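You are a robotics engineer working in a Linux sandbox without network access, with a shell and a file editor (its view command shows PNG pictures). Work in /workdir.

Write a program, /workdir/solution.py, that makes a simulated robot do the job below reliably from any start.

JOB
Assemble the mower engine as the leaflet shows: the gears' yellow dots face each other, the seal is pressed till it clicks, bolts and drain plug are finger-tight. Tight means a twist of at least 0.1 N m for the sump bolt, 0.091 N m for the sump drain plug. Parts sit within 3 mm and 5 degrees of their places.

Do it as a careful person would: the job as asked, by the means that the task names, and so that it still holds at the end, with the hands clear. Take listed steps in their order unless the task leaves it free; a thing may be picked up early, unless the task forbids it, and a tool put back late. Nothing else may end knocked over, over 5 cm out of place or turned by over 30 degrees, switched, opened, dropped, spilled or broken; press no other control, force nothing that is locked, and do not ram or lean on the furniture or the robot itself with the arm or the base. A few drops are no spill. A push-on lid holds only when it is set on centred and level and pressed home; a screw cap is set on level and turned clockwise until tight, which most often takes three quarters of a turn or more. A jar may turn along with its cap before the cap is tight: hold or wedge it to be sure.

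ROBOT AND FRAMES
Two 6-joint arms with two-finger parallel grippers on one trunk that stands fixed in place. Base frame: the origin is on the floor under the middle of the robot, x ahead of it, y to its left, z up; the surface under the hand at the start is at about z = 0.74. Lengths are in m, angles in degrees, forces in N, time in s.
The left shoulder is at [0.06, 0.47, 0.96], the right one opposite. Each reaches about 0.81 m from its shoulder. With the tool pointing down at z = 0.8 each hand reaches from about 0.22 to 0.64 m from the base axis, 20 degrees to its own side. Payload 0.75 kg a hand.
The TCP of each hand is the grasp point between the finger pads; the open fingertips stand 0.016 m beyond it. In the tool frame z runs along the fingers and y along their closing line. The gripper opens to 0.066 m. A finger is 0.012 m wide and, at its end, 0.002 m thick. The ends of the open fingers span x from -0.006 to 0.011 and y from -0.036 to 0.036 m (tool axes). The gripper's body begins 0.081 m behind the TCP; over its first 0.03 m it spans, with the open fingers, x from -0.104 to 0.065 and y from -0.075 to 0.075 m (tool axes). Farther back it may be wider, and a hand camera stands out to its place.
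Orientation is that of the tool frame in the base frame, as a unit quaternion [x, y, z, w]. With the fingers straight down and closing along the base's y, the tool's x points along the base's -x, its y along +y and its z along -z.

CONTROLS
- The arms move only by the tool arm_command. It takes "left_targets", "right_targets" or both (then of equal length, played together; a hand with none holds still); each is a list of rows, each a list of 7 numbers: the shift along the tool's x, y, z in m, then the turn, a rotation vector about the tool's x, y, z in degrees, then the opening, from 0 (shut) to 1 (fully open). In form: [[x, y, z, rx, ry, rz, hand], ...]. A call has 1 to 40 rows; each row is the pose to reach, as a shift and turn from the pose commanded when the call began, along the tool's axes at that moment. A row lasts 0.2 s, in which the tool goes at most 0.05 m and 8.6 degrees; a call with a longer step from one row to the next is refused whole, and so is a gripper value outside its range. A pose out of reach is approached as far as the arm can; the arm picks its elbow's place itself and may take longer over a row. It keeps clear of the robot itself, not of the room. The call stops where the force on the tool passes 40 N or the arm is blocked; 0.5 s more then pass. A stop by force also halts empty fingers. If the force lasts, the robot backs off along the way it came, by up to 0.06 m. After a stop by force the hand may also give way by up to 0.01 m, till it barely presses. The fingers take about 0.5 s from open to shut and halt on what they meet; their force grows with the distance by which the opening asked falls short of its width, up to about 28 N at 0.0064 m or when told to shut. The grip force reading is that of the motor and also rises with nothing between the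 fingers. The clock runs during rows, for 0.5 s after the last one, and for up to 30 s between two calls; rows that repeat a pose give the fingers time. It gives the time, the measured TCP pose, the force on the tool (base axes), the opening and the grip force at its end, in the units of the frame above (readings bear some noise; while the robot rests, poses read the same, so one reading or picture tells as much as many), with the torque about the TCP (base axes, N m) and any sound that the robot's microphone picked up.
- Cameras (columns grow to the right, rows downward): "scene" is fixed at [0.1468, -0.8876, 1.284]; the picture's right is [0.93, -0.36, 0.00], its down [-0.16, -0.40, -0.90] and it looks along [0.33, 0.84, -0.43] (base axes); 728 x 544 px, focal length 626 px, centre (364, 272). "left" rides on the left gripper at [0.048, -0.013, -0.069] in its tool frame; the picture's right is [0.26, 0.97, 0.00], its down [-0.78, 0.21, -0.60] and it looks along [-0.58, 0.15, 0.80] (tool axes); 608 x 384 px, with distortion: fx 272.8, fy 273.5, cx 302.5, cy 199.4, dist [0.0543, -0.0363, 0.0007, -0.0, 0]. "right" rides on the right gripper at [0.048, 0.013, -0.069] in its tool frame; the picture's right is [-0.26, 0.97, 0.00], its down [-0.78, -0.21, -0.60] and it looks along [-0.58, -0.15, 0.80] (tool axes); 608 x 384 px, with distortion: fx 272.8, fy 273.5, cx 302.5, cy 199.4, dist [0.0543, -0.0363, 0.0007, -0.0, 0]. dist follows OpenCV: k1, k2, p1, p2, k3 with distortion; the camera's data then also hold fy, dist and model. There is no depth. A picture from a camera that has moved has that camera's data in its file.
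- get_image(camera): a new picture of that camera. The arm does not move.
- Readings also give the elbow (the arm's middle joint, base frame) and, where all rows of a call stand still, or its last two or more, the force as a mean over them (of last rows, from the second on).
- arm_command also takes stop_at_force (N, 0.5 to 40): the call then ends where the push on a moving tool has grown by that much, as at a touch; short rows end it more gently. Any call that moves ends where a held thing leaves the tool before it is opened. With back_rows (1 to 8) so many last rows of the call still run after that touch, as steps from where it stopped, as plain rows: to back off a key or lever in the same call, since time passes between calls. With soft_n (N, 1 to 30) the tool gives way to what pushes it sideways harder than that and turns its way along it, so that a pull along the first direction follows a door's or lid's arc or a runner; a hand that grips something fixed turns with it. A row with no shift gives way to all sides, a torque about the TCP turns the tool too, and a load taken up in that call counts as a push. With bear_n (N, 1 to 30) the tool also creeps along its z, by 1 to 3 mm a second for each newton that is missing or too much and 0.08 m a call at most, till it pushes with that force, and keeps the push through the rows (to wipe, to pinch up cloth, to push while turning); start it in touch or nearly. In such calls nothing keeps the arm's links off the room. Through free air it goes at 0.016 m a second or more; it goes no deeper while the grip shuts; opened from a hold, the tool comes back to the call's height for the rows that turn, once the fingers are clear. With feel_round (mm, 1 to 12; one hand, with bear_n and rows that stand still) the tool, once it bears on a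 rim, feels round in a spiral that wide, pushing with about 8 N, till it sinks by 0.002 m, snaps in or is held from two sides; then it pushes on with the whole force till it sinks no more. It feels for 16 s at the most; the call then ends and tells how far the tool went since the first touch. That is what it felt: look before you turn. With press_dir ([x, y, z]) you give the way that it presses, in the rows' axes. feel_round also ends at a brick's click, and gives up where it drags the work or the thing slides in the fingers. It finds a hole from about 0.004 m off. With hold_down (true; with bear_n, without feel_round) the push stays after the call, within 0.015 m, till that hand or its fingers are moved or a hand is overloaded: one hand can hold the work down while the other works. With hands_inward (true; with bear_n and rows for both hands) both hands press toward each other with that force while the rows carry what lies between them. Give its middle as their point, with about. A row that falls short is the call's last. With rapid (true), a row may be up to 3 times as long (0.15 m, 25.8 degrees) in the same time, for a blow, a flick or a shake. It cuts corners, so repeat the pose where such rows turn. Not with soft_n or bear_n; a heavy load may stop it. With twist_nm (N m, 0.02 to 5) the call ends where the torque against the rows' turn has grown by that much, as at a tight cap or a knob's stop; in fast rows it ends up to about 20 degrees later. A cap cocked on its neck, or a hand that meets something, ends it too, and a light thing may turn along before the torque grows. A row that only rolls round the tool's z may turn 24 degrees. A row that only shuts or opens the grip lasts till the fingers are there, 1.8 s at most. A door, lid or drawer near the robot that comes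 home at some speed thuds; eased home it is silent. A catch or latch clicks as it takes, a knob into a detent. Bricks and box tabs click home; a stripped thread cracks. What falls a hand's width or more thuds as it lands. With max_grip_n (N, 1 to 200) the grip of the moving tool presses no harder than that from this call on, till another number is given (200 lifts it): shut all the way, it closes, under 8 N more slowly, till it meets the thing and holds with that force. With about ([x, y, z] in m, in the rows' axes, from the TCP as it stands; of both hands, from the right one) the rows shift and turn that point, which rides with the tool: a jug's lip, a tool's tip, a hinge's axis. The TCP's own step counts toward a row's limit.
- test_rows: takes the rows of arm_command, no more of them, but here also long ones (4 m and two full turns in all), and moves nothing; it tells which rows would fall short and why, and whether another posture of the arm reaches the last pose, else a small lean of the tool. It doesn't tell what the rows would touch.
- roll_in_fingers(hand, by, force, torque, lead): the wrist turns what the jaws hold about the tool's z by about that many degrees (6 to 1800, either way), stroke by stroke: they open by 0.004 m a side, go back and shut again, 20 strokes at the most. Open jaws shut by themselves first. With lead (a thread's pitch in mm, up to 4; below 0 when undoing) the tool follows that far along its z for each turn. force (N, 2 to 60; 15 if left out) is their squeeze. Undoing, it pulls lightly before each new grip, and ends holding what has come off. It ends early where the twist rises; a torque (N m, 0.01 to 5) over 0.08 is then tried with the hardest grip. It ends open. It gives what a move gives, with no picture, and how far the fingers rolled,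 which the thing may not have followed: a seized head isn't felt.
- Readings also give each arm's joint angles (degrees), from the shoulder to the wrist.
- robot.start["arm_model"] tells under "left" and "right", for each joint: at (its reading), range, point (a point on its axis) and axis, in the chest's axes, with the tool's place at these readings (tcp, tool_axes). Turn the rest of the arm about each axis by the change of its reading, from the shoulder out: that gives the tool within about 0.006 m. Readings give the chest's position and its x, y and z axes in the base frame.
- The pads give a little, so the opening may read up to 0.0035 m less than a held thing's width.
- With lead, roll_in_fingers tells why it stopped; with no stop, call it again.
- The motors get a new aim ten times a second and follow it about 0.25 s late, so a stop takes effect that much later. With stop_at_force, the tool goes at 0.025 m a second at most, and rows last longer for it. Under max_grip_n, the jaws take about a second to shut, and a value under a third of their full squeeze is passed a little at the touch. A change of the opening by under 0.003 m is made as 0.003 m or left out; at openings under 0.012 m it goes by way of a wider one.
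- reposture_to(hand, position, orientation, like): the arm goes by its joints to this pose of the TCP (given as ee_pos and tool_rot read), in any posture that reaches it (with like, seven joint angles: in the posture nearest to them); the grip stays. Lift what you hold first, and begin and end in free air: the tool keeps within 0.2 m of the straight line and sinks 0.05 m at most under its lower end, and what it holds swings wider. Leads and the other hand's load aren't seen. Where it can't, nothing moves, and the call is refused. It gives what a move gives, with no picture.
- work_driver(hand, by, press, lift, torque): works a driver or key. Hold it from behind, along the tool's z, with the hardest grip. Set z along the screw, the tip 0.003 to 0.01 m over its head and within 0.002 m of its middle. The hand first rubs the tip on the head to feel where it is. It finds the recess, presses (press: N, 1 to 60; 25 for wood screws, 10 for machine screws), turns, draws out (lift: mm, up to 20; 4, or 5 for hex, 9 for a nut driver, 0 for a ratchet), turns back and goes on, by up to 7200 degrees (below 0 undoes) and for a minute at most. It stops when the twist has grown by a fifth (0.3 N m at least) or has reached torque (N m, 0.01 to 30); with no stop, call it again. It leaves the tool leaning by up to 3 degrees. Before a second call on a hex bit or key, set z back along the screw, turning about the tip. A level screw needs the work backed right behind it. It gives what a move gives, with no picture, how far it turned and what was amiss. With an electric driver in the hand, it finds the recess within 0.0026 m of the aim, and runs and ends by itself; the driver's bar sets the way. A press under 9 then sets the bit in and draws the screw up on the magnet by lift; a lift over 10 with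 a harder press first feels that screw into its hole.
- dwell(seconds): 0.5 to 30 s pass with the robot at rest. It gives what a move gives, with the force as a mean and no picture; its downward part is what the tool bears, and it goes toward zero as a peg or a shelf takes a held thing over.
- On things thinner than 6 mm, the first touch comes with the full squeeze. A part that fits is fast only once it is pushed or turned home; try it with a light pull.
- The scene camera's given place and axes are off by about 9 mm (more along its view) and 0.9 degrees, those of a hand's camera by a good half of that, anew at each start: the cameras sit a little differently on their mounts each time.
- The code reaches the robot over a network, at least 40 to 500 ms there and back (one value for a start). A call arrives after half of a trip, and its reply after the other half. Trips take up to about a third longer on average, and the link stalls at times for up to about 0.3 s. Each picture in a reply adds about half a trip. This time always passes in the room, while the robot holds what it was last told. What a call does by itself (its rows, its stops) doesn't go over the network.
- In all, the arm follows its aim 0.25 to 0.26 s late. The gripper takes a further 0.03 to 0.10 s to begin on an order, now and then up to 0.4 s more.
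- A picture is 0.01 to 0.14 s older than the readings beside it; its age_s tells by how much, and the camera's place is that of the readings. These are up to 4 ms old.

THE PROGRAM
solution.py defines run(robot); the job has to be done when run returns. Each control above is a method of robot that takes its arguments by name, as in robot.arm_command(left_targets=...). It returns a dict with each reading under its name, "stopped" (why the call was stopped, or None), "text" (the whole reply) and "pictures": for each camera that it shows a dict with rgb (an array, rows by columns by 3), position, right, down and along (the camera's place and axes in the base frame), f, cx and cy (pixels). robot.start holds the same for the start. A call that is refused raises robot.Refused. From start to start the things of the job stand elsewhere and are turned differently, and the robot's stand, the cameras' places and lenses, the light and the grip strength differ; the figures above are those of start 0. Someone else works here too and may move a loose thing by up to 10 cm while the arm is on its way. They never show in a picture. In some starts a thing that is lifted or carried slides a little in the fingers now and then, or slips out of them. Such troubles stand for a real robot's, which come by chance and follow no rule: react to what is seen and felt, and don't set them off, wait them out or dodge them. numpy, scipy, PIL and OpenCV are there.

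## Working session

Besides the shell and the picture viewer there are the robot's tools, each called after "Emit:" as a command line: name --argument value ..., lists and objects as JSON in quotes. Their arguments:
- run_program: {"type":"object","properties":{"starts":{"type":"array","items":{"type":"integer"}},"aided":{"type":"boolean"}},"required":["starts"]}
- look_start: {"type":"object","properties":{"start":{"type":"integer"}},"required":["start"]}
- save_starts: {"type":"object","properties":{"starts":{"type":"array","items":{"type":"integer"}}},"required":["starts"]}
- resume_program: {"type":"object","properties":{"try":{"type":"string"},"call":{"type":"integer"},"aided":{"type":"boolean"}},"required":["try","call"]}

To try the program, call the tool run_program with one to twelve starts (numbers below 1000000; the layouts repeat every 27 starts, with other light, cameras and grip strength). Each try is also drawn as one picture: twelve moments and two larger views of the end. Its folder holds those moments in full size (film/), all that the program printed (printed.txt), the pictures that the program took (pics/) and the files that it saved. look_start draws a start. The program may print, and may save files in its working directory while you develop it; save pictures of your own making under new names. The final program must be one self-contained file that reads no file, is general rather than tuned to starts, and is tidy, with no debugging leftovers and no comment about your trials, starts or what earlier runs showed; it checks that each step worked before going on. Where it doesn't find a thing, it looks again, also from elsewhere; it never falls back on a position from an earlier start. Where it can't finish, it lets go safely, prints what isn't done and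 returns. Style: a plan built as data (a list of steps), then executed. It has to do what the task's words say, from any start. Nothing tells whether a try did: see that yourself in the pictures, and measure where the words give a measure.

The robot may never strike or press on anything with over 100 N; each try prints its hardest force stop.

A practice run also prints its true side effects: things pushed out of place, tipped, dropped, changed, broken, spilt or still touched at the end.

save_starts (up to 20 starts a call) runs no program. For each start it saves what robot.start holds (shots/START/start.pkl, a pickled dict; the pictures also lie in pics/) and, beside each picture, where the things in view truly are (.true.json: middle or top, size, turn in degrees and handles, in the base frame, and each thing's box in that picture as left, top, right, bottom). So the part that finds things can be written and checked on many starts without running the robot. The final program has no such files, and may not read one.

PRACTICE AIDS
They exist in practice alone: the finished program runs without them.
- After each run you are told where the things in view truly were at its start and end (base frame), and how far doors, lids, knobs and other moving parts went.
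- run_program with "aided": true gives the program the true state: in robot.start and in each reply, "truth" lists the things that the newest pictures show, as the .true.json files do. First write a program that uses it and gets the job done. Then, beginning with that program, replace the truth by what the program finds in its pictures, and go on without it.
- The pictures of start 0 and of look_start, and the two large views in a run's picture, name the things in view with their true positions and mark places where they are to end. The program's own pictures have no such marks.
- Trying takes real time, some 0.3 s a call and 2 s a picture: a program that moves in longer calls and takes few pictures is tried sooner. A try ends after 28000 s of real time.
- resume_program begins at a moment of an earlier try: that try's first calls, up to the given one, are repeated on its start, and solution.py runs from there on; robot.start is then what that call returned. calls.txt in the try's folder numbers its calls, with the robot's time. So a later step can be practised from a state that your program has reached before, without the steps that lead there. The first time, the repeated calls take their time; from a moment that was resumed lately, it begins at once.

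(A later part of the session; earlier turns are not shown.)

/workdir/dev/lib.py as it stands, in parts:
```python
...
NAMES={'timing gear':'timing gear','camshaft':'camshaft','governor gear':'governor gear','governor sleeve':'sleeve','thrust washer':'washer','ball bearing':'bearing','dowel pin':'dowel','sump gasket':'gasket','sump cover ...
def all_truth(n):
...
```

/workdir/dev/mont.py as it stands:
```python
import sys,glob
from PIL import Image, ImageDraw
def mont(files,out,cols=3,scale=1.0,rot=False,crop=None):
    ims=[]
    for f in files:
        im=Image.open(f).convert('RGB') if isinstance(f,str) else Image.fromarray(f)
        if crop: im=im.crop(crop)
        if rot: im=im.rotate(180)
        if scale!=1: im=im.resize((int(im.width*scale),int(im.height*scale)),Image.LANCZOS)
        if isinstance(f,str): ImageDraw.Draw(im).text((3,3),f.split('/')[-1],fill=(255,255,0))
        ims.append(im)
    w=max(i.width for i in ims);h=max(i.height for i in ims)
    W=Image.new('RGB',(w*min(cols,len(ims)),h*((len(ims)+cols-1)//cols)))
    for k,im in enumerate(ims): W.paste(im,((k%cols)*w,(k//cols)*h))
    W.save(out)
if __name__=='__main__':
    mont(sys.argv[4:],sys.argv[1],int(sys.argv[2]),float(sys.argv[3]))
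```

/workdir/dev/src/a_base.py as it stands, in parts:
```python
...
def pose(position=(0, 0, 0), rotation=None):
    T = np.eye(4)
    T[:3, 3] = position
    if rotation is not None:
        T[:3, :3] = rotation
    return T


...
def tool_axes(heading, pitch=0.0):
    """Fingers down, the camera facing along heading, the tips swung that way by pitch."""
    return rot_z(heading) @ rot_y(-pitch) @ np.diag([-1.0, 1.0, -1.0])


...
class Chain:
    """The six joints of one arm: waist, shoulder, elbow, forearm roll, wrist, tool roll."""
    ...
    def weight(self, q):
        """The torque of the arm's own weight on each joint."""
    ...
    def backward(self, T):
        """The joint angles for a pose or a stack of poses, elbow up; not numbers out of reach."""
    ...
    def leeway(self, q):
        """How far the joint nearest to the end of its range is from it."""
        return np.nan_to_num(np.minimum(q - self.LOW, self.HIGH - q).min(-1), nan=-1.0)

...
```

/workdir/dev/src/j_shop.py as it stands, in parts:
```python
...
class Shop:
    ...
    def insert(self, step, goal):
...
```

```bash
cd /workdir/dev; cat src/j_shop.py; cat lib.py; cat show.py
```

```text
# ---------------------------------------------------------------------------- the work

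PAD = np.array([4, 0, 13]) * MM


class Load:
    """A thing in the fingers."""

    def __init__(self, arm, thing, hold, grip):
        self.arm, self.thing, self.hold = arm, thing, hold
        inside = inverse(arm.tool) @ thing.T
        pinched = carry(inside, carry(grip, PAD))
        if not hold.roll:
            inside = turned(inside, righting(inside[:3, 2], unit(inside[:3, 2] * [1, 0, 1])), pinched)
        if thing.kind in THREADED:
            inside = spun(inside, wrap(bearing(inside[1, :2]) - 90 * DEG, 60 * DEG))
        self.inside = shifted(inside, [0, -pinched[1], 0])

    @property
    def T(self):
        return self.arm.tool @ self.inside

    def tool_for(self, T):
        return T @ inverse(self.inside)

    def measure(self, others):
        """Looks how the thing lies in the fingers now; returns how well it shows there."""
        view = self.arm.look()
        thing, axes = self.thing.at(self.T), view.tool[:3, :3]
        sights, lever = sightings(thing, [view], others, 8 * MM), thing.T[:3, 3] - carry(view.tool, PAD)
        likely = np.vstack([freedom((0.7, 0.3, 0.5), (0.5, 2, 0), axes, lever), np.r_[0, 0, 0, thing.T[:3, 2] * DEG]])
        thing.T = refine(thing.T, sights, likely, (5, 3, 2, 1.5, 1.5))
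        note('measure', thing.kind, gap(self.inside, inverse(view.tool) @ thing.T) / SCALE, rate(thing, sights, others), view=view, things=[thing])  #dev
        self.inside = inverse(view.tool) @ thing.T
        return rate(thing, sights, others)


class Shop:
    """The two arms and what is known of the things on the bench."""

    def __init__(self, robot):
        self.robot = robot
        self.arms = [Arm(robot, hand) for hand in ('left', 'right')]
        self.things, self.mounted, self.bench, self.load = [], [], None, None

    @property
    def engine(self):
        return next(thing for thing in self.things if thing.kind == 'crankcase')

    def others(self, without):
        return [thing for thing in self.things if thing is not without]

    def relief(self, without=None):
        return Relief(self.others(without))

    def place_of(self, step, height):
        return self.engine.T @ pose(np.r_[step.at, height] * MM, rot_z(step.turn))

    def move(self, arm, goal):
        """Brings an arm to these readings by a way that is clear of everything."""
        load = self.load if self.load and self.load.arm is arm else None
        relief, points = self.relief(load and load.thing), hand_points(max(arm.width, arm.opening))
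        if load:
            points = np.vstack([points, load.thing.at(load.inside).points(400)])

        def room(way):
            return relief.room(np.array([arm.tool_pose(q) for q in way]), points, 0.6, 12 * MM)

        def across(i, j, arch):
            t = np.linspace(0, 1, int(np.abs((up[i] - down[j]) * [3, 3, 2, 1, 1, 0.7]).sum() / (5 * DEG)) + 3)[:, None]
            return up[i] + (down[j] - up[i]) * t - np.sin(np.pi * t) * np.eye(6)[1] * arch * 5 * DEG

        arm.resume()
        up, down = arm.ladder(arm.q), arm.ladder(goal)
        rungs = [range(room(ladder).argmax(), len(ladder), 2) for ladder in (up, down)]
        best = -1.0, None
        for choice in sorted(itertools.product(*rungs, (0, 1, 2, 4)), key=lambda c: c[0] + c[1] + 2.5 * c[2]):
            best = max(best, (room(across(*choice)).min(), choice))
            if best[0] > 11 * MM:
                break
        note('move', arm.hand, best)  #dev
        if best[0] < 2 * MM:
            raise Trouble('there is no clear way for the %s arm' % arm.hand)
        i, j, _ = best[1]
        legs = (up[:i + 1], 0.55), (across(*best[1]), 1.0), (down[j::-1], 0.55)
        if not arm.follow([q for way, pace in legs if len(way) > 1 for q in arm.paced(way, pace)] + [goal]):
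            raise Trouble('the %s arm was stopped on its way' % arm.hand)

    def travel(self, arm, T):
        """Brings a tool to a pose, with the other arm out of the way."""
        goal = arm.joints_for(T)
        if goal is None:
            raise Trouble('the %s arm does not reach' % arm.hand)
        self.park([other for other in self.arms if other is not arm])
        self.move(arm, goal)

    def park(self, arms):
        for arm in arms:
            if np.abs(arm.q - station(arm, *PARK))[:5].max() > 5 * DEG:
                self.move(arm, station(arm, *PARK))

    def recognise(self, arm, thing, reach=4 * MM):
        """Looks whether a thing is still where it was, and notes more exactly where."""
        view = arm.look()
        seen = fit(thing, [view], self.things, reach, respin=False)
        note('recognise', thing.kind, gap(thing.T, seen.T) / SCALE, seen.score, view=view, things=[seen])  #dev
        if seen.score < 0.55:
            raise Trouble('the %s is not where it was' % thing.kind)
        thing.T = seen.T

    def take(self, thing, pick):
        arm, hold, relief = pick.arm, pick.hold, self.relief(thing)
        widths = np.minimum(hold.across * MM + np.array([14, 10, 6]) * MM, OPEN)
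        _, arm.opening = cheapest((awkwardness(arm, thing.T @ pick.grip[None], HOVER, relief, w)[0] - w / (8 * MM), w) for w in widths)
        self.travel(arm, shifted(thing.T @ pick.grip, UP * HOVER))
        self.recognise(arm, thing)
        tool = thing.T @ pick.grip
        near = shifted(tool, UP * np.clip(thing.points()[:, 2].max() - carry(tool, PAD)[2] + 5 * MM, 8 * MM, 22 * MM))
        arm.glide(near)
        arm.settle(near, carry(near, PAD), slacks(1.0, 1.5, 1.5), 4)
        arm.glide(tool, 0.03)
        left = arm.settle(tool, carry(tool, PAD), slacks(1.0, 0.7, 1.5), 3)
        note('at grip', gap(arm.tool, tool) / SCALE, left)  #dev
        self.recognise(arm, thing, 2 * MM)
        arm.grip(0.0)
        self.load = Load(arm, thing, hold, squared(pick.grip, hold))
        note('shut', arm.width / MM, gap(inverse(pick.grip), self.load.inside) / SCALE)  #dev
        arm.glide(shifted(tool, UP * HOVER))
        note('lifted', arm.width / MM)  #dev
        if arm.width < (hold.width - 5) * MM:
            raise Trouble('the %s is not in the fingers' % thing.kind)
        self.load.measure(self.others(thing))

    def let_go(self, rise):
        load, arm = self.load, self.load.arm
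        load.thing.T, self.load = load.T, None
        arm.grip(min((load.hold.across + 4) * MM, OPEN))
        arm.glide(shifted(arm.tool, UP * rise))

    def put_down(self, T):
        load, arm = self.load, self.load.arm
        self.travel(arm, shifted(load.tool_for(T), UP * HOVER))
        load.measure(self.others(load.thing))
        arm.glide(shifted(load.tool_for(T), UP * 6 * MM))
        arm.glide(shifted(load.tool_for(T), UP * -1 * MM), 0.02, free=False)
        note('down', gap(load.T, T) / SCALE)  #dev
        self.let_go(HOVER)
        load.thing.T = pose([*load.thing.T[:2, 3], T[2, 3]], T[:3, :3])
        self.recognise(arm, load.thing)

    def insert(self, step, goal):
        load, arm = self.load, self.load.arm
        depth = (step.mouth - step.release) * MM

        def at(over):
            return load.tool_for(shifted(goal, UP * (depth + over)))

        def over():
            return load.T[2, 3] - goal[2, 3] - depth

        self.travel(arm, at(12 * MM))
        load.measure(self.others(load.thing))
        for attempt in range(4):
            arm.glide(at(3 * MM), 0.03)
            left = arm.settle(at(3 * MM), goal[:3, 3] + UP * (depth + 3 * MM), slacks(0.5, 1.5, 1.0), 6)
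            note('over mouth', gap(arm.tool, at(3 * MM)) / SCALE, left, view=arm.look(), things=[load.thing.at(load.T)])  #dev
            arm.glide(at(-8 * MM), 0.012, free=False)
            note('entered', over() / MM, gap(arm.tool, at(over())) / SCALE, arm.force)  #dev
            if over() < -5 * MM:
                break
        else:
            raise Trouble('the %s does not go in' % step.kind)
        arm.glide(at(-depth - 3 * MM), 0.03, free=False)
        note('seated', (over() + depth) / MM, gap(arm.tool, at(over())) / SCALE, arm.force, view=arm.look(), things=[load.thing.at(load.T)])  #dev
        self.let_go(max(HOVER, depth + 12 * MM))
        load.thing.T = shifted(goal, UP * (step.seat - step.release) * MM)
        self.mounted.append(load.thing)
        self.recognise(arm, load.thing)

    def mount(self, step):
        loose = [thing for thing in self.things if thing.kind == step.kind and thing not in self.mounted]
        for leg in range(3):
            detour = DETOUR * (1 + 3 * leg)
            pick, routes = min(((r.best_pick(detour), r) for r in (Routes(self, step, thing) for thing in loose)), key=lambda o: o[0].cost)
            note('pick', step.kind, pick.arm.hand, pick.cost, pick.hold)  #dev
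            if not np.isfinite(pick.cost):
                raise Trouble('no hand can bring the %s to its place' % step.kind)
            self.take(routes.thing, pick)
            grip = inverse(self.load.inside)
            cost, goal = routes.seating(pick.arm, grip, pick.hold)
            if cost > routes.least + detour:
                onward, spot = routes.stopover(pick.arm, grip, pick.hold)
                if onward + detour < cost:
                    self.put_down(spot)
                    loose = [routes.thing]
                    continue
            return self.insert(step, goal)


def slacks(sideways, height, turn):
    """Weights for a nudge, from how much is allowed in mm and degrees."""
    return np.diag(1 / np.r_[np.array([sideways, sideways, height]) * MM, [turn * DEG] * 3])
"""dev loader: execs the src parts into this module"""
import glob as _g, os as _os, sys, pickle, time
for _f in sorted(_g.glob('/workdir/dev/src/*.py')):
    exec(compile(open(_f).read(), _f, 'exec'))
np.set_printoptions(precision=2, suppress=True, linewidth=220)
sys.path.insert(0, '/workdir/dev')
from mont import mont
class FakeRobot:
    def __init__(s, start): s.start = start
def dump_views(views, arms, name, **more):
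    out = []
    for v in views:
        d = dict(v.__dict__); d['arm'] = v.arm.hand; out.append({k: x for k, x in d.items() if not k.startswith('_')})
    pickle.dump(dict(views=out, arms={a.hand: dict(errors=a.errors, mount=a.mount, **({'tips': a.tips, 'wood': a.wood})) for a in arms}, **more), open(name, 'wb'))
def load_views(name):
    D = pickle.load(open(name, 'rb'))
    R = FakeRobot(pickle.load(open('/workdir/shots/0/start.pkl', 'rb')))
    A = {h: Arm(R, h) for h in ('left', 'right')}
    for h, a in A.items(): a.__dict__.update(D['arms'][h])
    V = []
    for d in D['views']:
        v = View.__new__(View); v.__dict__.update(d); v.arm = A[d['arm']]; V.append(v)
    for a in A.values():
        if a.wood is None and any(v.arm is a for v in V): a.wood = wood_colour([v for v in V if v.arm is a])
    return A, V, D
def overlay(v, things, p, half, n=300, gamma=.7, others=()):
    """crop around p with the things' visible edges drawn"""
    uv0=v.project(np.array(p,float));r=half/((p-v.eye)@v.T[:3,2])*v.focal[0];k=n/(2*r)
    M=np.array([[k,0,n/2-k*uv0[0]],[0,k,n/2-k*uv0[1]]]);im=cv2.warpAffine(v.rgb,M,(n,n),flags=cv2.INTER_CUBIC)
    im=(255*(im/255)**gamma).astype(np.uint8)
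    for t in things:
        s=Sighting(t,v,[o for o in list(things)+list(others) if o is not t],0)
        for u in v.project(carry(t.T,s.points))@M[:,:2].T+M[:,2]:
            if abs(u).max()<5000: cv2.circle(im,tuple(int(x) for x in np.round(u*8)),6,(255,0,255),-1,cv2.LINE_AA,3)
    return im

NAMES={'timing gear':'timing gear','camshaft':'camshaft','governor gear':'governor gear','governor sleeve':'sleeve','thrust washer':'washer','ball bearing':'bearing','dowel pin':'dowel','sump gasket':'gasket','sump cover':'cover','drive pulley':'pulley','oil seal':'seal','sump drain plug':'plug','sump bolt':'bolt'}
def all_truth(n):
    import json
    out=[]
    for f in _g.glob('/workdir/shots/%d/pics/*.true.json'%(n%27)):
        t=json.load(open(f))
        for e in (t if isinstance(t,list) else t['things']):
            if e['name'] in NAMES and not any(o['name']==e['name'] and norm(np.subtract(o['centre'],e['centre']))<.004 for o in out): out.append(e)
    return out

def report(kind,count,F): pass
def load_shop(n,robot=None):
    A,V,D=load_views(f'/workdir/data/s{n}.pkl');K,bench=pickle.load(open(f'/workdir/data/k{n}.pkl','rb'))
    S=Shop(robot or A['left'].robot)
    for a in S.arms: a.__dict__.update(D['arms'][a.hand]); a.wood=A[a.hand].wood
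    S.things=[Thing(*k) for k in K if not(n==2 and k[0]=='gasket stand')];S.bench=bench
    return S
SCALE=np.repeat([MM,DEG],3)
LOG=dict(calls=0,t=0,n=0,robot=None)
def fmt(a):
    if isinstance(a,(float,np.floating)): return '%.2f'%a
    if isinstance(a,np.ndarray): return '['+' '.join('%.1f'%x for x in a.ravel())+']'
    if isinstance(a,Hold): return 'H(%g,%g,%g)'%(a.floor,a.roll,a.askew)
    if isinstance(a,tuple): return '('+' '.join(map(fmt,a))+')'
    return str(a)
def note(*a,view=None,things=()):
    tag=''
    if view is not None:
        LOG['n']+=1;tag=' #%d'%LOG['n'];_os.makedirs('v',exist_ok=True)
        d={k:x for k,x in view.__dict__.items() if k not in('hidden',)};d['arm']=view.arm.hand;d['wood']=view.arm.wood
        pickle.dump((d,[(t.kind,t.T) for t in things],a[0]),open('v/%d.pkl'%LOG['n'],'wb'))
    open('log.txt','a').write('%4d %5.0f '%(LOG['calls'],LOG['t'])+' '.join(map(fmt,a))+tag+'\n')
class Spy:
    """counts calls, logs stops and sounds"""
    def __init__(s,robot): s.r=robot;s.start=robot.start;s.Refused=robot.Refused;LOG['robot']=s;s.truth=None
    def __getattr__(s,name):
        def call(**k):
            try: r=getattr(s.r,name)(**k)
            except s.Refused as e: note('REFUSED',name,str(e)[:200]);raise
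            LOG['calls']+=1;LOG['t']=r.get('t',LOG['t']);s.truth=r.get('truth') or s.truth
            for key in ('stopped','sound','sounds','heard'):
                if r.get(key): note(key.upper(),r[key])
            open('texts.txt','a').write('--- %d %s\n%s\n'%(LOG['calls'],name,r['text'] if name!='get_image' else ''))
            return r
        return call
class _A: pass
def load_note(run,n):
    d,th,tag=pickle.load(open(_g.glob('/workdir/runs/%s/v/%d.pkl'%(run,n))[0],'rb'));v=View.__new__(View);v.__dict__.update(d);v.arm=_A();v.arm.wood=d['wood'];v.arm.hand=d['arm']
    v.hide([carry(v.tool,c) for c in finger_corners(v.width)]);return v,[Thing(*t) for t in th],tag
def start_number(): return int(_os.getcwd().split('start')[-1])
def save_state(S,name):
    keys=('errors','tips','wood','mount','aim','sure','opening','leads','q','width')
    pickle.dump(dict(arms=[{k:getattr(a,k) for k in keys} for a in S.arms],things=[(t.kind,t.T,t in S.mounted) for t in S.things],bench=S.bench,calls=LOG['calls']),open(name,'wb'))
def load_state(name,robot):
    D=pickle.load(open(name,'rb'));S=Shop(FakeRobot(pickle.load(open('/workdir/shots/0/start.pkl','rb'))));S.robot=robot;S.bench=D['bench'];LOG['calls']=D['calls']
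    for a,d in zip(S.arms,D['arms']): a.__dict__.update(d);a.robot=robot
    for k,T,m in D['things']:
        S.things.append(Thing(k,T))
        if m: S.mounted.append(S.things[-1])
    return S
"""show.py RUN n n n ... [-w half_mm] [-raw] -> v/a.png"""
from lib import *
a=sys.argv[1:];raw='-raw' in a;full='-full' in a;half=None
if '-w' in a: i=a.index('-w');half=float(a[i+1])*MM;del a[i:i+2]
a=[x for x in a if x[0]!='-'];ims=[]
for x in a[1:]:
    run,n=x.split(':') if ':' in x else (a[0],x)
    v,th,tag=load_note(run+'*' if '_' not in run else run,int(n))
    if full or not th: im=(255*(v.rgb/255)**.7).astype(np.uint8)
    else: im=overlay(v,[] if raw else th,th[0].middle,half or min(th[0].radius*1.5+6*MM,.09),330)
    im=np.ascontiguousarray(im);cv2.putText(im,'%s %s'%(n,tag),(3,12),0,.45,(255,255,0));ims.append(im)
mont(ims,'/workdir/v/a.png',2 if full else 4)
```

View /workdir/start0/pics/000_scene.png

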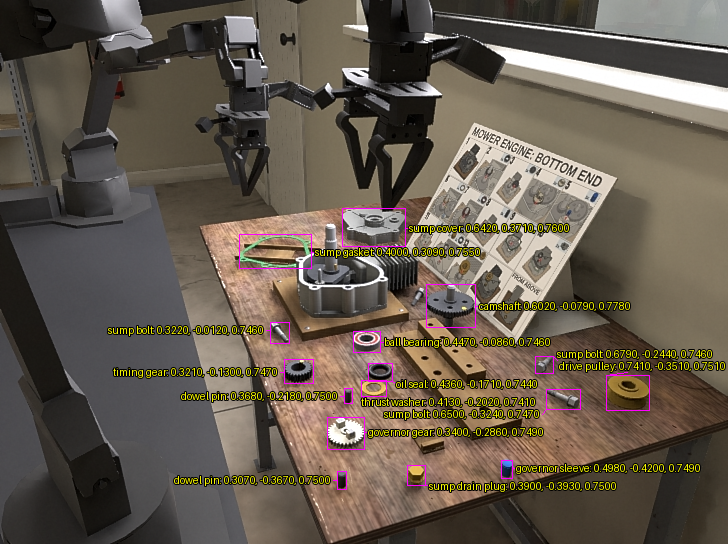

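```bash
cd /workdir; cat solution.py; ls runs/020_start4; cat runs/020_start4/log.txt; cat runs/020_start4/printed.txt
```

```text
import sys; sys.path.insert(0,'/workdir/dev')
import os; os.environ['OMP_NUM_THREADS']=os.environ['OPENBLAS_NUM_THREADS']='1'
from lib import *
def run(robot):
    S=load_shop(start_number(),Spy(robot))
    for a in S.arms: a.resume(); a.swing(station(a,*PARK))
    def say(tag,a):
        w=np.r_[a.reply.get(a.hand+'_mean force',a.force),a.reply[a.hand+'_wrist_torque']];tau=a.chain.jacobian(a.q).T@w
        note(tag,'r%.3f z%.1f'%(norm(a.tool[:2,3]-a.chain.shoulder[:2]),(a.tool[2,3]-z0)/MM),'q',(a.q/DEG)[[1,2,4]],'q-aim',((a.q-a.aim)/DEG)[[1,2,4]],'tau',tau[[1,2,4]],a.force)
    th=[t for t in S.things if t.kind=='camshaft'][0];R=Routes(S,PLAN[1],th);pick=cheapest(R.picks(th.T,R.hold,R.relief));a=pick.arm
    a.opening=min(OPEN,(R.hold.across+12)*MM);T=th.T@pick.grip;z0=T[2,3];S.travel(a,shifted(T,UP*HOVER));a.glide(T,.03);a.grip(0);say('shut',a);q0=a.q.copy()
    def to(s,e,w,n=8):
        g=q0-np.array([0,s,e,0,w,0])*DEG;a.send(list(np.linspace(a.aim,g,5)[1:])+[g]*n);say('%g %g %g'%(s,e,w),a);a.resume()
    for s in (2,3,3.5,4,4.5,5,6): to(s,.3,0)
    to(1,.3,0)
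    for e in (1,2,3,4): to(3,e,0)
    for s in (3.5,4,5): to(s,4,0)
    to(3,2,0);to(1,.3,0)
    for s in (7,8,10): to(s,.3,0)
    to(0,0,0)
calls.txt
film
film.png
log.txt
pics
printed.txt
s0.pkl
s1.pkl
s2.pkl
s3.pkl
s4.pkl
solution.py
texts.txt
v
   4     8 ===== 0 timing gear
   4     8 pick timing gear right 0.01 H(4,0,0)
   4     8 move right (0.01 (0 4 0))
   6    16 recognise timing gear [0.5 -0.3 0.1 0.0 0.0 -0.1] 1.39 #1
  11    21 at grip [0.1 -0.1 0.0 0.0 0.2 -0.1] 0.22
  12    21 recognise timing gear [-0.1 -0.1 0.4 0.0 0.0 0.2] 1.37 #2
  13    22 shut 37.40 [0.6 0.0 -0.3 0.0 -0.1 -0.1]
  14    24 lifted 37.40
  15    24 measure timing gear [-1.6 0.1 -0.4 0.1 -0.1 0.1] 1.38 #3
  15    24 move right (0.01 (0 1 1))
  17    33 measure timing gear [0.0 -0.0 0.0 0.1 0.1 0.0] 1.19 #4
  24    38 over mouth [0.1 -0.2 -0.1 0.2 0.1 -0.1] 0.36 #5
  25    40 entered -7.89 [-0.1 -0.1 -0.0 0.2 0.1 -0.3] [0.3 0.6 1.1]
  27    44 seated 1.04 [-0.2 -0.4 0.0 -0.0 0.1 -0.1] [-1.1 -2.5 9.2] #6
  30    48 recognise timing gear [0.1 0.5 0.1 0.0 0.0 0.1] 1.20 #7
  30    48 ===== 1 camshaft
  30    48 pick camshaft right 0.01 H(54,0,0)
  30    48 move right (0.01 (0 2 0))
  32    54 recognise camshaft [0.3 0.1 0.3 0.0 0.0 -0.1] 1.21 #8
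  39    61 at grip [0.7 -0.1 -0.2 0.2 0.3 -0.0] 0.78
  40    61 recognise camshaft [-0.3 0.1 0.3 0.0 0.0 0.0] 1.12 #9
  41    62 shut 13.50 [-0.3 0.0 0.3 -0.0 -0.3 0.0]
  42    64 lifted 13.50
  43    64 measure camshaft [-0.9 -0.3 -0.2 0.2 0.2 0.0] 1.12 #10
  43    64 move right (0.01 (0 3 0))
  46    75 measure camshaft [-0.1 0.1 0.0 -0.0 -0.1 -0.0] 1.28 #11
  54    81 over mouth [1.0 0.8 0.6 -0.2 0.2 -0.1] 1.90 #12
  55    83 entered -9.68 [1.3 0.3 -0.0 -0.0 -0.0 -0.2] [0.7 1.2 -2.4]
  57    84 seated -0.60 [0.4 0.1 0.0 0.1 0.0 -0.2] [-5.9 -5.0 1.5] #13
  60    87 recognise camshaft [-0.2 -0.5 -0.1 0.0 0.0 0.2] 1.37 #14
  60    87 ===== 2 governor gear
  60    87 pick governor gear right 1.61 H(1.5,0,0)
  60    87 move right (0.01 (0 2 0))
  62    92 recognise governor gear [-0.2 -0.5 0.3 0.0 0.0 -0.1] 1.44 #15
  65    96 at grip [-0.4 0.5 0.2 -0.5 -0.0 0.3] 0.73
  66    96 recognise governor gear [0.2 0.0 0.0 0.0 0.0 0.0] 1.46 #16
  67    97 shut 41.60 [-0.5 0.0 0.1 -0.0 0.7 -0.2]
  68    98 lifted 41.60
  69    98 measure governor gear [-1.2 0.0 -0.3 -0.1 -0.3 0.1] 1.40 #17
  69    98 move right (0.01 (0 1 0))
  71   103 measure governor gear [-0.1 0.0 0.0 0.2 -0.1 -0.1] 1.34 #18
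  74   105 over mouth [-0.3 -0.0 0.4 -0.1 -0.1 0.0] 0.66 #19
  75   107 entered -7.16 [-0.0 0.2 0.0 0.0 0.0 -0.0] [-0.4 -0.4 1.0]
  77   109 seated 0.60 [-0.2 0.0 0.0 -0.1 -0.1 -0.1] [0.2 -1.1 12.5] #20
  80   112 recognise governor gear [0.7 0.4 0.3 0.0 0.0 0.1] 1.41 #21
  80   112 ===== 3 sleeve
  80   112 pick sleeve right 0.69 H(9.5,0,0)
  80   112 move right (0.01 (2 0 0))
  82   121 recognise sleeve [-0.6 0.6 -0.0 0.0 0.0 0.0] 1.16 #22
  84   124 at grip [-0.0 0.2 0.1 0.0 0.0 -0.0] 0.24
  85   124 recognise sleeve [-0.3 0.1 -0.1 0.0 0.0 0.0] 1.13 #23
  86   125 shut 10.70 [0.0 -0.0 -0.5 0.0 -0.1 -0.0]
  87   127 lifted 10.70
  88   127 measure sleeve [-0.1 -0.2 0.1 0.1 -0.4 -0.0] 1.09 #24
  88   127 move right (0.01 (0 1 0))
  90   132 measure sleeve [-0.0 -0.0 0.0 0.0 0.0 -0.0] 0.98 #25
  98   138 over mouth [-0.4 -0.2 0.1 0.2 -0.0 -0.1] 0.87 #26
  99   140 entered -6.64 [0.0 -0.5 -0.0 -0.1 0.2 0.1] [0.6 0.8 3.2]
 101   141 seated 0.54 [-0.1 -0.8 -0.0 -0.1 0.2 0.1] [-1.6 -1.1 13.8] #27
 104   144 recognise sleeve [0.4 0.4 0.0 0.0 0.0 0.0] 1.11 #28
 104   144 ===== 4 washer
 104   144 pick washer right 0.09 H(-0.5,0,0)
 104   144 move right (0.01 (2 0 0))
 106   150 recognise washer [-0.7 0.3 0.2 0.0 0.0 0.0] 1.02 #29
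 112   156 at grip [0.4 0.7 -0.7 -0.2 -0.4 0.0] 1.37
 113   156 recognise washer [-0.2 0.2 0.4 0.0 0.0 0.0] 1.00 #30
 114   157 shut 34.10 [-0.1 0.0 0.6 0.0 -0.3 -0.2]
 115   158 lifted 34.10
 116   158 measure washer [0.2 -0.0 -0.1 -0.0 -0.8 0.0] 0.94 #31
 116   158 move right (0.01 (0 1 0))
 118   164 measure washer [0.1 0.1 -0.1 0.2 -0.7 -0.0] 0.93 #32
 122   167 over mouth [-0.1 -0.3 0.1 -0.2 -0.0 0.1] 0.71 #33
 123   169 entered -7.10 [-0.8 0.0 -0.0 -0.1 -0.0 0.1] [0.6 0.5 1.9]
 125   172 seated 7.49 [-0.6 -3.6 -0.1 -0.8 0.7 0.1] [-0.1 0.4 11.7] #34
 128   176 recognise washer [-0.0 0.3 0.0 0.0 0.0 0.0] 0.26 #35
 128   176 FAIL /src/j_shop.py", line 199, in mount
    return self.insert(step, goal)
           ~~~~~~~~~~~^^^^^^^^^^^^
  File "/workdir/dev/src/j_shop.py", line 180, in insert
    self.recognise(arm, load.thing)
    ~~~~~~~~~~~~~~^^^^^^^^^^^^^^^^^
  File "/workdir/dev/src/j_shop.py", line 110, in recognise
    raise Trouble('the %s is not where it was' % thing.kind)
lib.Trouble: the washer is not where it was

failed washer the washer is not where it was
```

```bash
cd /workdir; ls runs | tail -12; for d in runs/021* runs/022*; do echo $d; cut -c1-170 $d/log.txt | head -40; done; sed -n 1,40p runs/020_start4/texts.txt | cut -c1-600
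```

```text
014_start9
015_start0
015_start3
016_start0
017_start3
018_start3
019_start0
019_start4
020_start0
020_start4
021_start0
022_start0
runs/021_start0
   4     9 move right (0.01 (0 0 0))
   7    17 shut r0.663 z0.0 q-aim [0.6 0.1 0.1] tau [-3.1 -1.8 -0.4] own [7.8 3.1 0.3] [0.5 0.4 4.9]
   8    19 up5 r0.661 z0.1 q-aim [2.5 0.4 0.4] tau [2.1 -0.6 -1.1] own [7.8 3.1 0.3] [7.8 5.9 -5.1]
   9    21 up10 r0.660 z0.5 q-aim [2.8 0.6 0.1] tau [3.4 0.4 -0.8] own [7.8 3.1 0.3] [6.5 4.6 -7.0]
  10    23 up15 r0.659 z0.8 q-aim [3.1 0.7 -0.0] tau [4.3 1.4 -0.3] own [7.8 3.1 0.3] [4.7 3.2 -7.9]
  11    24 up20 r0.658 z1.9 q-aim [3.3 0.9 0.0] tau [5.0 2.1 -0.0] own [7.8 3.1 0.3] [3.8 2.1 -8.7]
  12    26 up30 r0.655 z1.4 q-aim [4.0 1.4 -0.1] tau [4.4 0.9 -0.8] own [7.8 3.1 0.3] [6.9 5.1 -8.8]
  13    28 up45 r0.652 z2.9 q-aim [5.0 1.7 -0.3] tau [6.3 1.3 -1.2] own [7.8 3.1 0.3] [10.2 7.1 -12.5]
  14    28 x #1
  15    30 in r0.639 z0.1 q-aim [3.9 1.0 -0.2] tau [3.6 -1.4 -2.0] own [7.5 3.0 0.3] [12.8 11.1 -9.3]
  16    32 in r0.624 z-0.0 q-aim [4.5 -0.2 0.6] tau [4.5 -0.6 -1.6] own [7.3 3.0 0.3] [11.8 9.2 -10.7]
  17    34 in r0.609 z14.7 q-aim [3.1 -0.1 0.8] tau [2.9 -0.3 -0.8] own [7.1 2.9 0.3] [7.1 5.6 -6.6]
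  18    36 in r0.593 z16.1 q-aim [2.9 -0.2 0.9] tau [3.5 -0.0 -0.7] own [6.9 2.9 0.3] [6.2 6.5 -7.7]
  19    38 in r0.576 z16.7 q-aim [2.7 0.3 0.4] tau [2.8 -0.2 -0.6] own [6.6 2.8 0.3] [5.8 5.0 -6.4]
  20    39 in r0.560 z17.1 q-aim [2.8 -0.0 0.6] tau [3.8 0.4 -0.4] own [6.4 2.7 0.3] [4.9 5.4 -8.2]
  21    41 down r0.561 z-0.4 q-aim [0.3 0.1 0.5] tau [-1.2 -0.7 -0.1] own [6.4 2.7 0.3] [0.0 0.3 2.4]
  23    45 move right (0.01 (0 0 0))
  24    49 move left (0.01 (0 0 0))
  27    58 shut r0.592 z1.0 q-aim [0.6 0.5 0.4] tau [-1.8 -0.3 0.7] own [7.5 2.8 0.0] [-1.9 1.1 4.3]
  28    60 up5 r0.589 z1.4 q-aim [2.5 -0.1 0.6] tau [3.2 1.4 -0.2] own [7.5 2.8 -0.0] [0.7 -0.1 -6.1]
  29    61 up10 r0.588 z1.9 q-aim [3.0 -0.0 0.6] tau [3.9 1.7 -0.2] own [7.5 2.8 -0.0] [1.1 -0.2 -7.1]
  30    63 up15 r0.586 z2.7 q-aim [3.4 -0.1 0.8] tau [4.8 2.7 0.3] own [7.4 2.8 -0.0] [-1.1 0.5 -8.0]
  31    65 up20 r0.586 z5.3 q-aim [3.5 0.1 0.6] tau [4.5 1.3 -0.8] own [7.4 2.8 -0.0] [4.3 -0.9 -9.2]
  32    67 up30 r0.585 z13.7 q-aim [3.6 0.2 0.7] tau [4.8 2.2 -0.2] own [7.4 2.8 -0.0] [0.9 -0.4 -8.7]
  33    69 up45 r0.585 z27.7 q-aim [3.4 0.7 0.2] tau [3.6 0.8 -0.9] own [7.4 2.8 -0.0] [5.4 -1.4 -7.6]
  34    69 x #2
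  35    72 down r0.590 z1.2 q-aim [0.4 0.1 0.9] tau [-2.4 -0.3 1.0] own [7.4 2.8 -0.0] [-4.2 0.9 5.9]
runs/022_start0
   4     9 move right (0.01 (0 0 0))
   7    17 shut r0.663 z1.8 q [55.0 54.0 40.2] q-aim [0.4 0.1 0.2] tau [-2.3 -1.2 -0.1] [-1.5 -1.1 4.9]
   8    20 2 0.3 0 r0.663 z1.8 q [55.0 53.9 40.5] q-aim [2.0 0.2 0.2] tau [1.2 -0.5 -0.8] [5.2 4.0 -4.1]
   9    23 3 0.3 0 r0.662 z2.1 q [54.8 54.2 40.5] q-aim [2.8 0.5 0.3] tau [2.6 -0.5 -1.2] [9.9 7.1 -6.7]
  10    26 3.5 0.3 0 r0.662 z3.9 q [54.6 54.2 40.5] q-aim [3.2 0.5 0.2] tau [3.3 0.1 -0.9] [9.6 7.0 -7.6]
  11    29 4 0.3 0 r0.661 z4.4 q [54.6 54.1 41.0] q-aim [3.6 0.4 0.8] tau [4.2 1.1 -0.5] [5.6 4.4 -7.3]
  12    32 4.5 0.3 0 r0.662 z6.1 q [54.4 54.2 40.8] q-aim [3.9 0.5 0.6] tau [3.9 -0.0 -1.2] [9.8 7.0 -8.1]
  13    35 5 0.3 0 r0.662 z6.9 q [54.2 54.5 40.4] q-aim [4.2 0.8 0.2] tau [4.6 0.2 -1.4] [10.7 7.4 -10.2]
  14    38 6 0.3 0 r0.663 z9.1 q [54.1 54.3 40.5] q-aim [5.1 0.6 0.3] tau [5.2 0.2 -1.5] [12.5 8.5 -11.0]
  15    42 1 0.3 0 r0.663 z1.7 q [55.2 53.3 41.3] q-aim [1.3 -0.4 1.1] tau [1.3 2.7 1.8] [-8.9 -5.8 0.4]
  16    45 3 1 0 r0.664 z2.3 q [55.1 53.8 40.1] q-aim [3.1 0.8 -0.1] tau [2.9 -0.5 -1.3] [9.7 6.4 -6.8]
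  17    48 3 2 0 r0.667 z8.1 q [55.0 52.9 40.6] q-aim [3.0 1.0 0.4] tau [4.0 1.5 -0.0] [5.2 3.3 -6.5]
  18    51 3 3 0 r0.673 z18.5 q [54.8 51.6 40.8] q-aim [2.9 0.6 0.6] tau [3.6 1.6 0.2] [3.0 1.9 -6.4]
  19    54 3 4 0 r0.676 z25.9 q [54.8 50.5 41.2] q-aim [2.8 0.6 0.9] tau [4.3 2.9 0.9] [-2.5 -0.9 -6.3]
  20    57 3.5 4 0 r0.678 z28.1 q [54.6 50.6 40.6] q-aim [3.2 0.6 0.4] tau [3.5 0.3 -0.9] [7.9 6.1 -7.6]
  21    60 4 4 0 r0.678 z29.1 q [54.6 50.5 40.9] q-aim [3.6 0.5 0.7] tau [4.1 0.8 -0.7] [7.1 4.7 -8.0]
  22    63 5 4 0 r0.678 z30.8 q [54.4 50.6 40.8] q-aim [4.4 0.6 0.6] tau [4.8 0.5 -1.2] [11.7 7.7 -8.9]
  23    66 3 2 0 r0.669 z14.7 q [54.3 53.2 40.0] q-aim [2.4 1.2 -0.2] tau [2.6 -0.5 -1.2] [8.5 6.7 -5.6]
  24    69 1 0.3 0 r0.663 z1.9 q [55.1 53.7 40.7] q-aim [1.1 -0.0 0.5] tau [1.8 1.1 0.3] [-1.4 -1.6 -1.7]
  25    72 7 0.3 0 r0.662 z2.1 q [54.8 54.2 40.4] q-aim [6.8 0.5 0.2] tau [5.2 -2.7 -3.9] [24.3 18.2 -14.8]
  26    74 STOPPED stopped in row 6 (right hand): the arm was blocked; the commanded pose is now the measured one
  26    74 8 0.3 0 r0.661 z2.1 q [54.7 54.2 40.8] q-aim [1.5 0.2 0.2] tau [6.5 -1.6 -3.3] [0.7 0.7 -2.8]
  28    76 STOPPED stopped in row 6 (right hand): the arm was blocked; the commanded pose is now the measured one
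  28    76 10 0.3 0 r0.660 z2.5 q [54.7 54.2 41.0] q-aim [1.5 0.2 0.2] tau [7.4 -2.0 -4.0] [1.2 0.5 -3.5]
  30    80 0 0 0 r0.662 z1.7 q [54.8 54.3 40.1] q-aim [-0.2 0.4 -0.1] tau [-4.7 -2.6 -0.5] [-0.6 -0.6 7.8]
--- 1 reposture_to
t: 0.8
left_ee_pos: [0.2882, 0.0159, 1.0505]
left_tool_rot: [0.003, 1.0, 0.007, -0.003]
left_contact_force: [1.6, -3.5, 1.9]
left_wrist_torque: [-0.09, 0.02, -0.01]
left_gripper_width: 0.066
left_finger_force: 0.0
left_joint angles: [63.4, 35.3, 0.0, 39.2, 0.0, 106.3, 63.0]
left_elbow: [0.1601, 0.2709, 1.1699]
right_ee_pos: [0.4232, -0.426, 1.0766]
right_tool_rot: [-0.001, 1.0, 0.0, -0.007]
right_contact_force: [-0.4, -0.2, 0.3]
right_wrist_torque: [-0.02, -0.04, 0.01]
right_gripper_width: 0.066
right_finger_force: 0.1
right_joint angles: [6.9, 1.9, 0.0, 84.6, 0.1, 94.4, 6.7]
right_elbow: [0.1289, -0.462, 1.258]
chest position: [0.0001, 0.0, 0.9602]
chest axes: [[1.0, 0.0, 0.0], [0.0, 1.0, 0.0], [0.0, 0.0, 1.0]]
--- 2 arm_command
t: 5.0
left_ee_pos: [0.3291, 0.5185, 1.0298]
left_tool_rot: [-0.001, 1.0, -0.001, 0.0]
left_contact_force: [4.6, 0.3, 1.2]
left_wrist_torque: [-0.04, 0.11, 0.04]
left_gripper_width: 0.066
left_finger_force: 0.1
left_joint angles: [-10.2, -15.8, 0.0, 112.6, 0.0, 83.3, -10.2]
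left_elbow: [0.036, 0.466, 1.265]
right_ee_pos: [0.4231, -0.4259, 1.0766]
right_tool_rot: [-0.001, 1.0, 0.0, -0.007]
right_contact_force: [0.6, 0.1, 1.1]
right_wrist_torque: [-0.04, -0.06, 0.0]
right_gripper_width: 0.066
right_finger_force: 0.0
right_joint angles: [6.9, 1.9, 0.0, 84.6, 0.1, 94.4, 6.7]
right_elbow: [0.1289, -0.462, 1.258]
left joints allow a turn about the tool's z of: [160.0, -180.0]
chest position: [0.0001, 0.0, 0.9602]
```

```bash
cd /workdir/dev; cat > /tmp/t1.py <<'E'
import sys; sys.path.insert(0,'/workdir/dev')
from lib import *
C=Chain(1,np.array([0.06,-0.47,0.96]))
for name,W,z in (('cam',4.4,.81),('cover',4.7,.785)):
  for r in (.5,.55,.585,.61,.625,.663,.68,.695):
    o=[]
    for p in (0,10,20,30,40,50,55,60,70):
        q=C.backward(pose([.06+r,-.47,z],tool_axes(0,p*DEG)))
        o.append('%5.1f%s'%(abs(C.weight(q)[1])+W*r,'*' if C.leeway(q)<0 else ' ') if np.isfinite(q).all() else '  -   ')
    print(name,r,*o)
E
python /tmp/t1.py; python - <<'E'
import sys; sys.path.insert(0,'/workdir/dev')
from lib import *
for n in range(27):
    T=all_truth(n);d={}
    for e in T: d.setdefault(NAMES[e['name']],[]).append(e['centre'])
    print(n,*['%s (%.2f %.2f)'%(k,*d[k][0][:2]) for k in('camshaft','cover','pulley','gasket') if k in d])
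E
```

```text
cam 0.5   8.8    8.4    8.1    7.8    7.5*   7.4*   7.4*   7.3*   7.4*
cam 0.55   9.7    9.3    9.0    8.7    8.4*   8.3*   8.2*   8.2*   8.2*
cam 0.585  10.4   10.0    9.6    9.3    9.0*   8.9*   8.8*   8.8*   8.7*
cam 0.61   -     10.4   10.1    9.7    9.5    9.3*   9.2*   9.2*   9.1*
cam 0.625   -     10.7   10.3   10.0    9.7    9.6*   9.5*   9.4*   9.4*
cam 0.663   -      -     11.0   10.7   10.4   10.2*  10.1*  10.1*  10.0*
cam 0.68   -      -      -     11.0   10.7   10.5*  10.4*  10.4*  10.3*
cam 0.695   -      -      -     11.3   11.0   10.8   10.7*  10.6*  10.5*
cover 0.5   9.0    8.6    8.3    8.0    7.8*   7.7*   7.6*   7.6*   7.6*
cover 0.55   9.9    9.6    9.2    8.9    8.7*   8.5*   8.5*   8.4*   8.4*
cover 0.585  10.6   10.2    9.8    9.5    9.3*   9.1*   9.1*   9.0*   9.0*
cover 0.61   -     10.6   10.3   10.0    9.7    9.5*   9.5*   9.4*   9.4*
cover 0.625   -     10.9   10.6   10.3   10.0    9.8*   9.7*   9.7*   9.6*
cover 0.663   -      -     11.3   10.9   10.7   10.5*  10.4*  10.3*  10.2*
cover 0.68   -      -      -     11.2   11.0   10.8*  10.7*  10.6*  10.5*
cover 0.695   -      -      -     11.5   11.2   11.0*  10.9*  10.9*  10.8*
0 camshaft (0.60 -0.08) cover (0.64 0.37) pulley (0.74 -0.35) gasket (0.40 0.31)
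1 camshaft (0.48 -0.30) cover (0.59 0.43) pulley (0.36 -0.36) gasket (0.35 0.40)
2 camshaft (0.59 -0.57) cover (0.67 0.21) pulley (0.40 -0.40) gasket (0.46 0.20)
3 camshaft (0.64 -0.38) cover (0.66 0.33) pulley (0.33 -0.44) gasket (0.38 0.30)
4 camshaft (0.52 -0.57) cover (0.56 0.20) pulley (0.38 -0.26) gasket (0.34 0.20)
5 camshaft (0.55 -0.47) cover (0.68 0.28) pulley (0.45 -0.51) gasket (0.41 0.23)
6 camshaft (0.48 -0.06) cover (0.60 0.34) pulley (0.29 -0.35) gasket (0.38 0.36)
7 camshaft (0.56 -0.33) cover (0.62 0.37) pulley (0.32 -0.38) gasket (0.40 0.31)
8 camshaft (0.61 0.06) cover (0.67 0.49) pulley (0.33 -0.31) gasket (0.42 0.47)
9 camshaft (0.55 -0.26) cover (0.62 0.43) pulley (0.28 -0.30) gasket (0.35 0.39)
10 camshaft (0.71 -0.29) cover (0.61 0.32) pulley (0.37 -0.38) gasket (0.37 0.31)
11 camshaft (0.58 0.08) cover (0.67 0.47) pulley (0.37 -0.02) gasket (0.40 0.45)
12 camshaft (0.45 -0.19) cover (0.69 0.27) pulley (0.32 -0.38) gasket (0.46 0.20)
13 camshaft (0.64 -0.26) cover (0.65 0.46) pulley (0.35 -0.32) gasket (0.39 0.34)
14 camshaft (0.53 -0.21) cover (0.66 0.45) pulley (0.41 -0.30) gasket (0.38 0.43)
15 camshaft (0.57 -0.09) cover (0.65 0.43) pulley (0.35 -0.31) gasket (0.40 0.39)
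16 camshaft (0.48 -0.22) cover (0.58 0.44) pulley (0.32 -0.21) gasket (0.36 0.46)
17 camshaft (0.56 -0.37) cover (0.74 0.38) pulley (0.43 -0.15) gasket (0.46 0.33)
18 camshaft (0.58 -0.36) cover (0.64 0.35) pulley (0.34 -0.32) gasket (0.42 0.30)
19 camshaft (0.72 -0.35) cover (0.61 0.36) pulley (0.36 -0.36) gasket (0.39 0.28)
20 camshaft (0.54 -0.14) cover (0.56 0.49) pulley (0.29 -0.11) gasket (0.33 0.51)
21 camshaft (0.61 -0.07) cover (0.71 0.37) pulley (0.37 -0.34) gasket (0.40 0.33)
22 camshaft (0.59 -0.47) cover (0.61 0.26) pulley (0.35 -0.46) gasket (0.39 0.18)
23 camshaft (0.48 -0.47) cover (0.61 0.23) pulley (0.36 -0.36) gasket (0.41 0.13)
24 camshaft (0.53 -0.12) cover (0.57 0.44) pulley (0.61 0.04) gasket (0.39 0.54)
25 camshaft (0.62 -0.59) cover (0.68 0.17) pulley (0.34 -0.48) gasket (0.44 0.10)
26 camshaft (0.55 -0.39) cover (0.65 0.35) pulley (0.39 -0.22) gasket (0.42 0.29)
```

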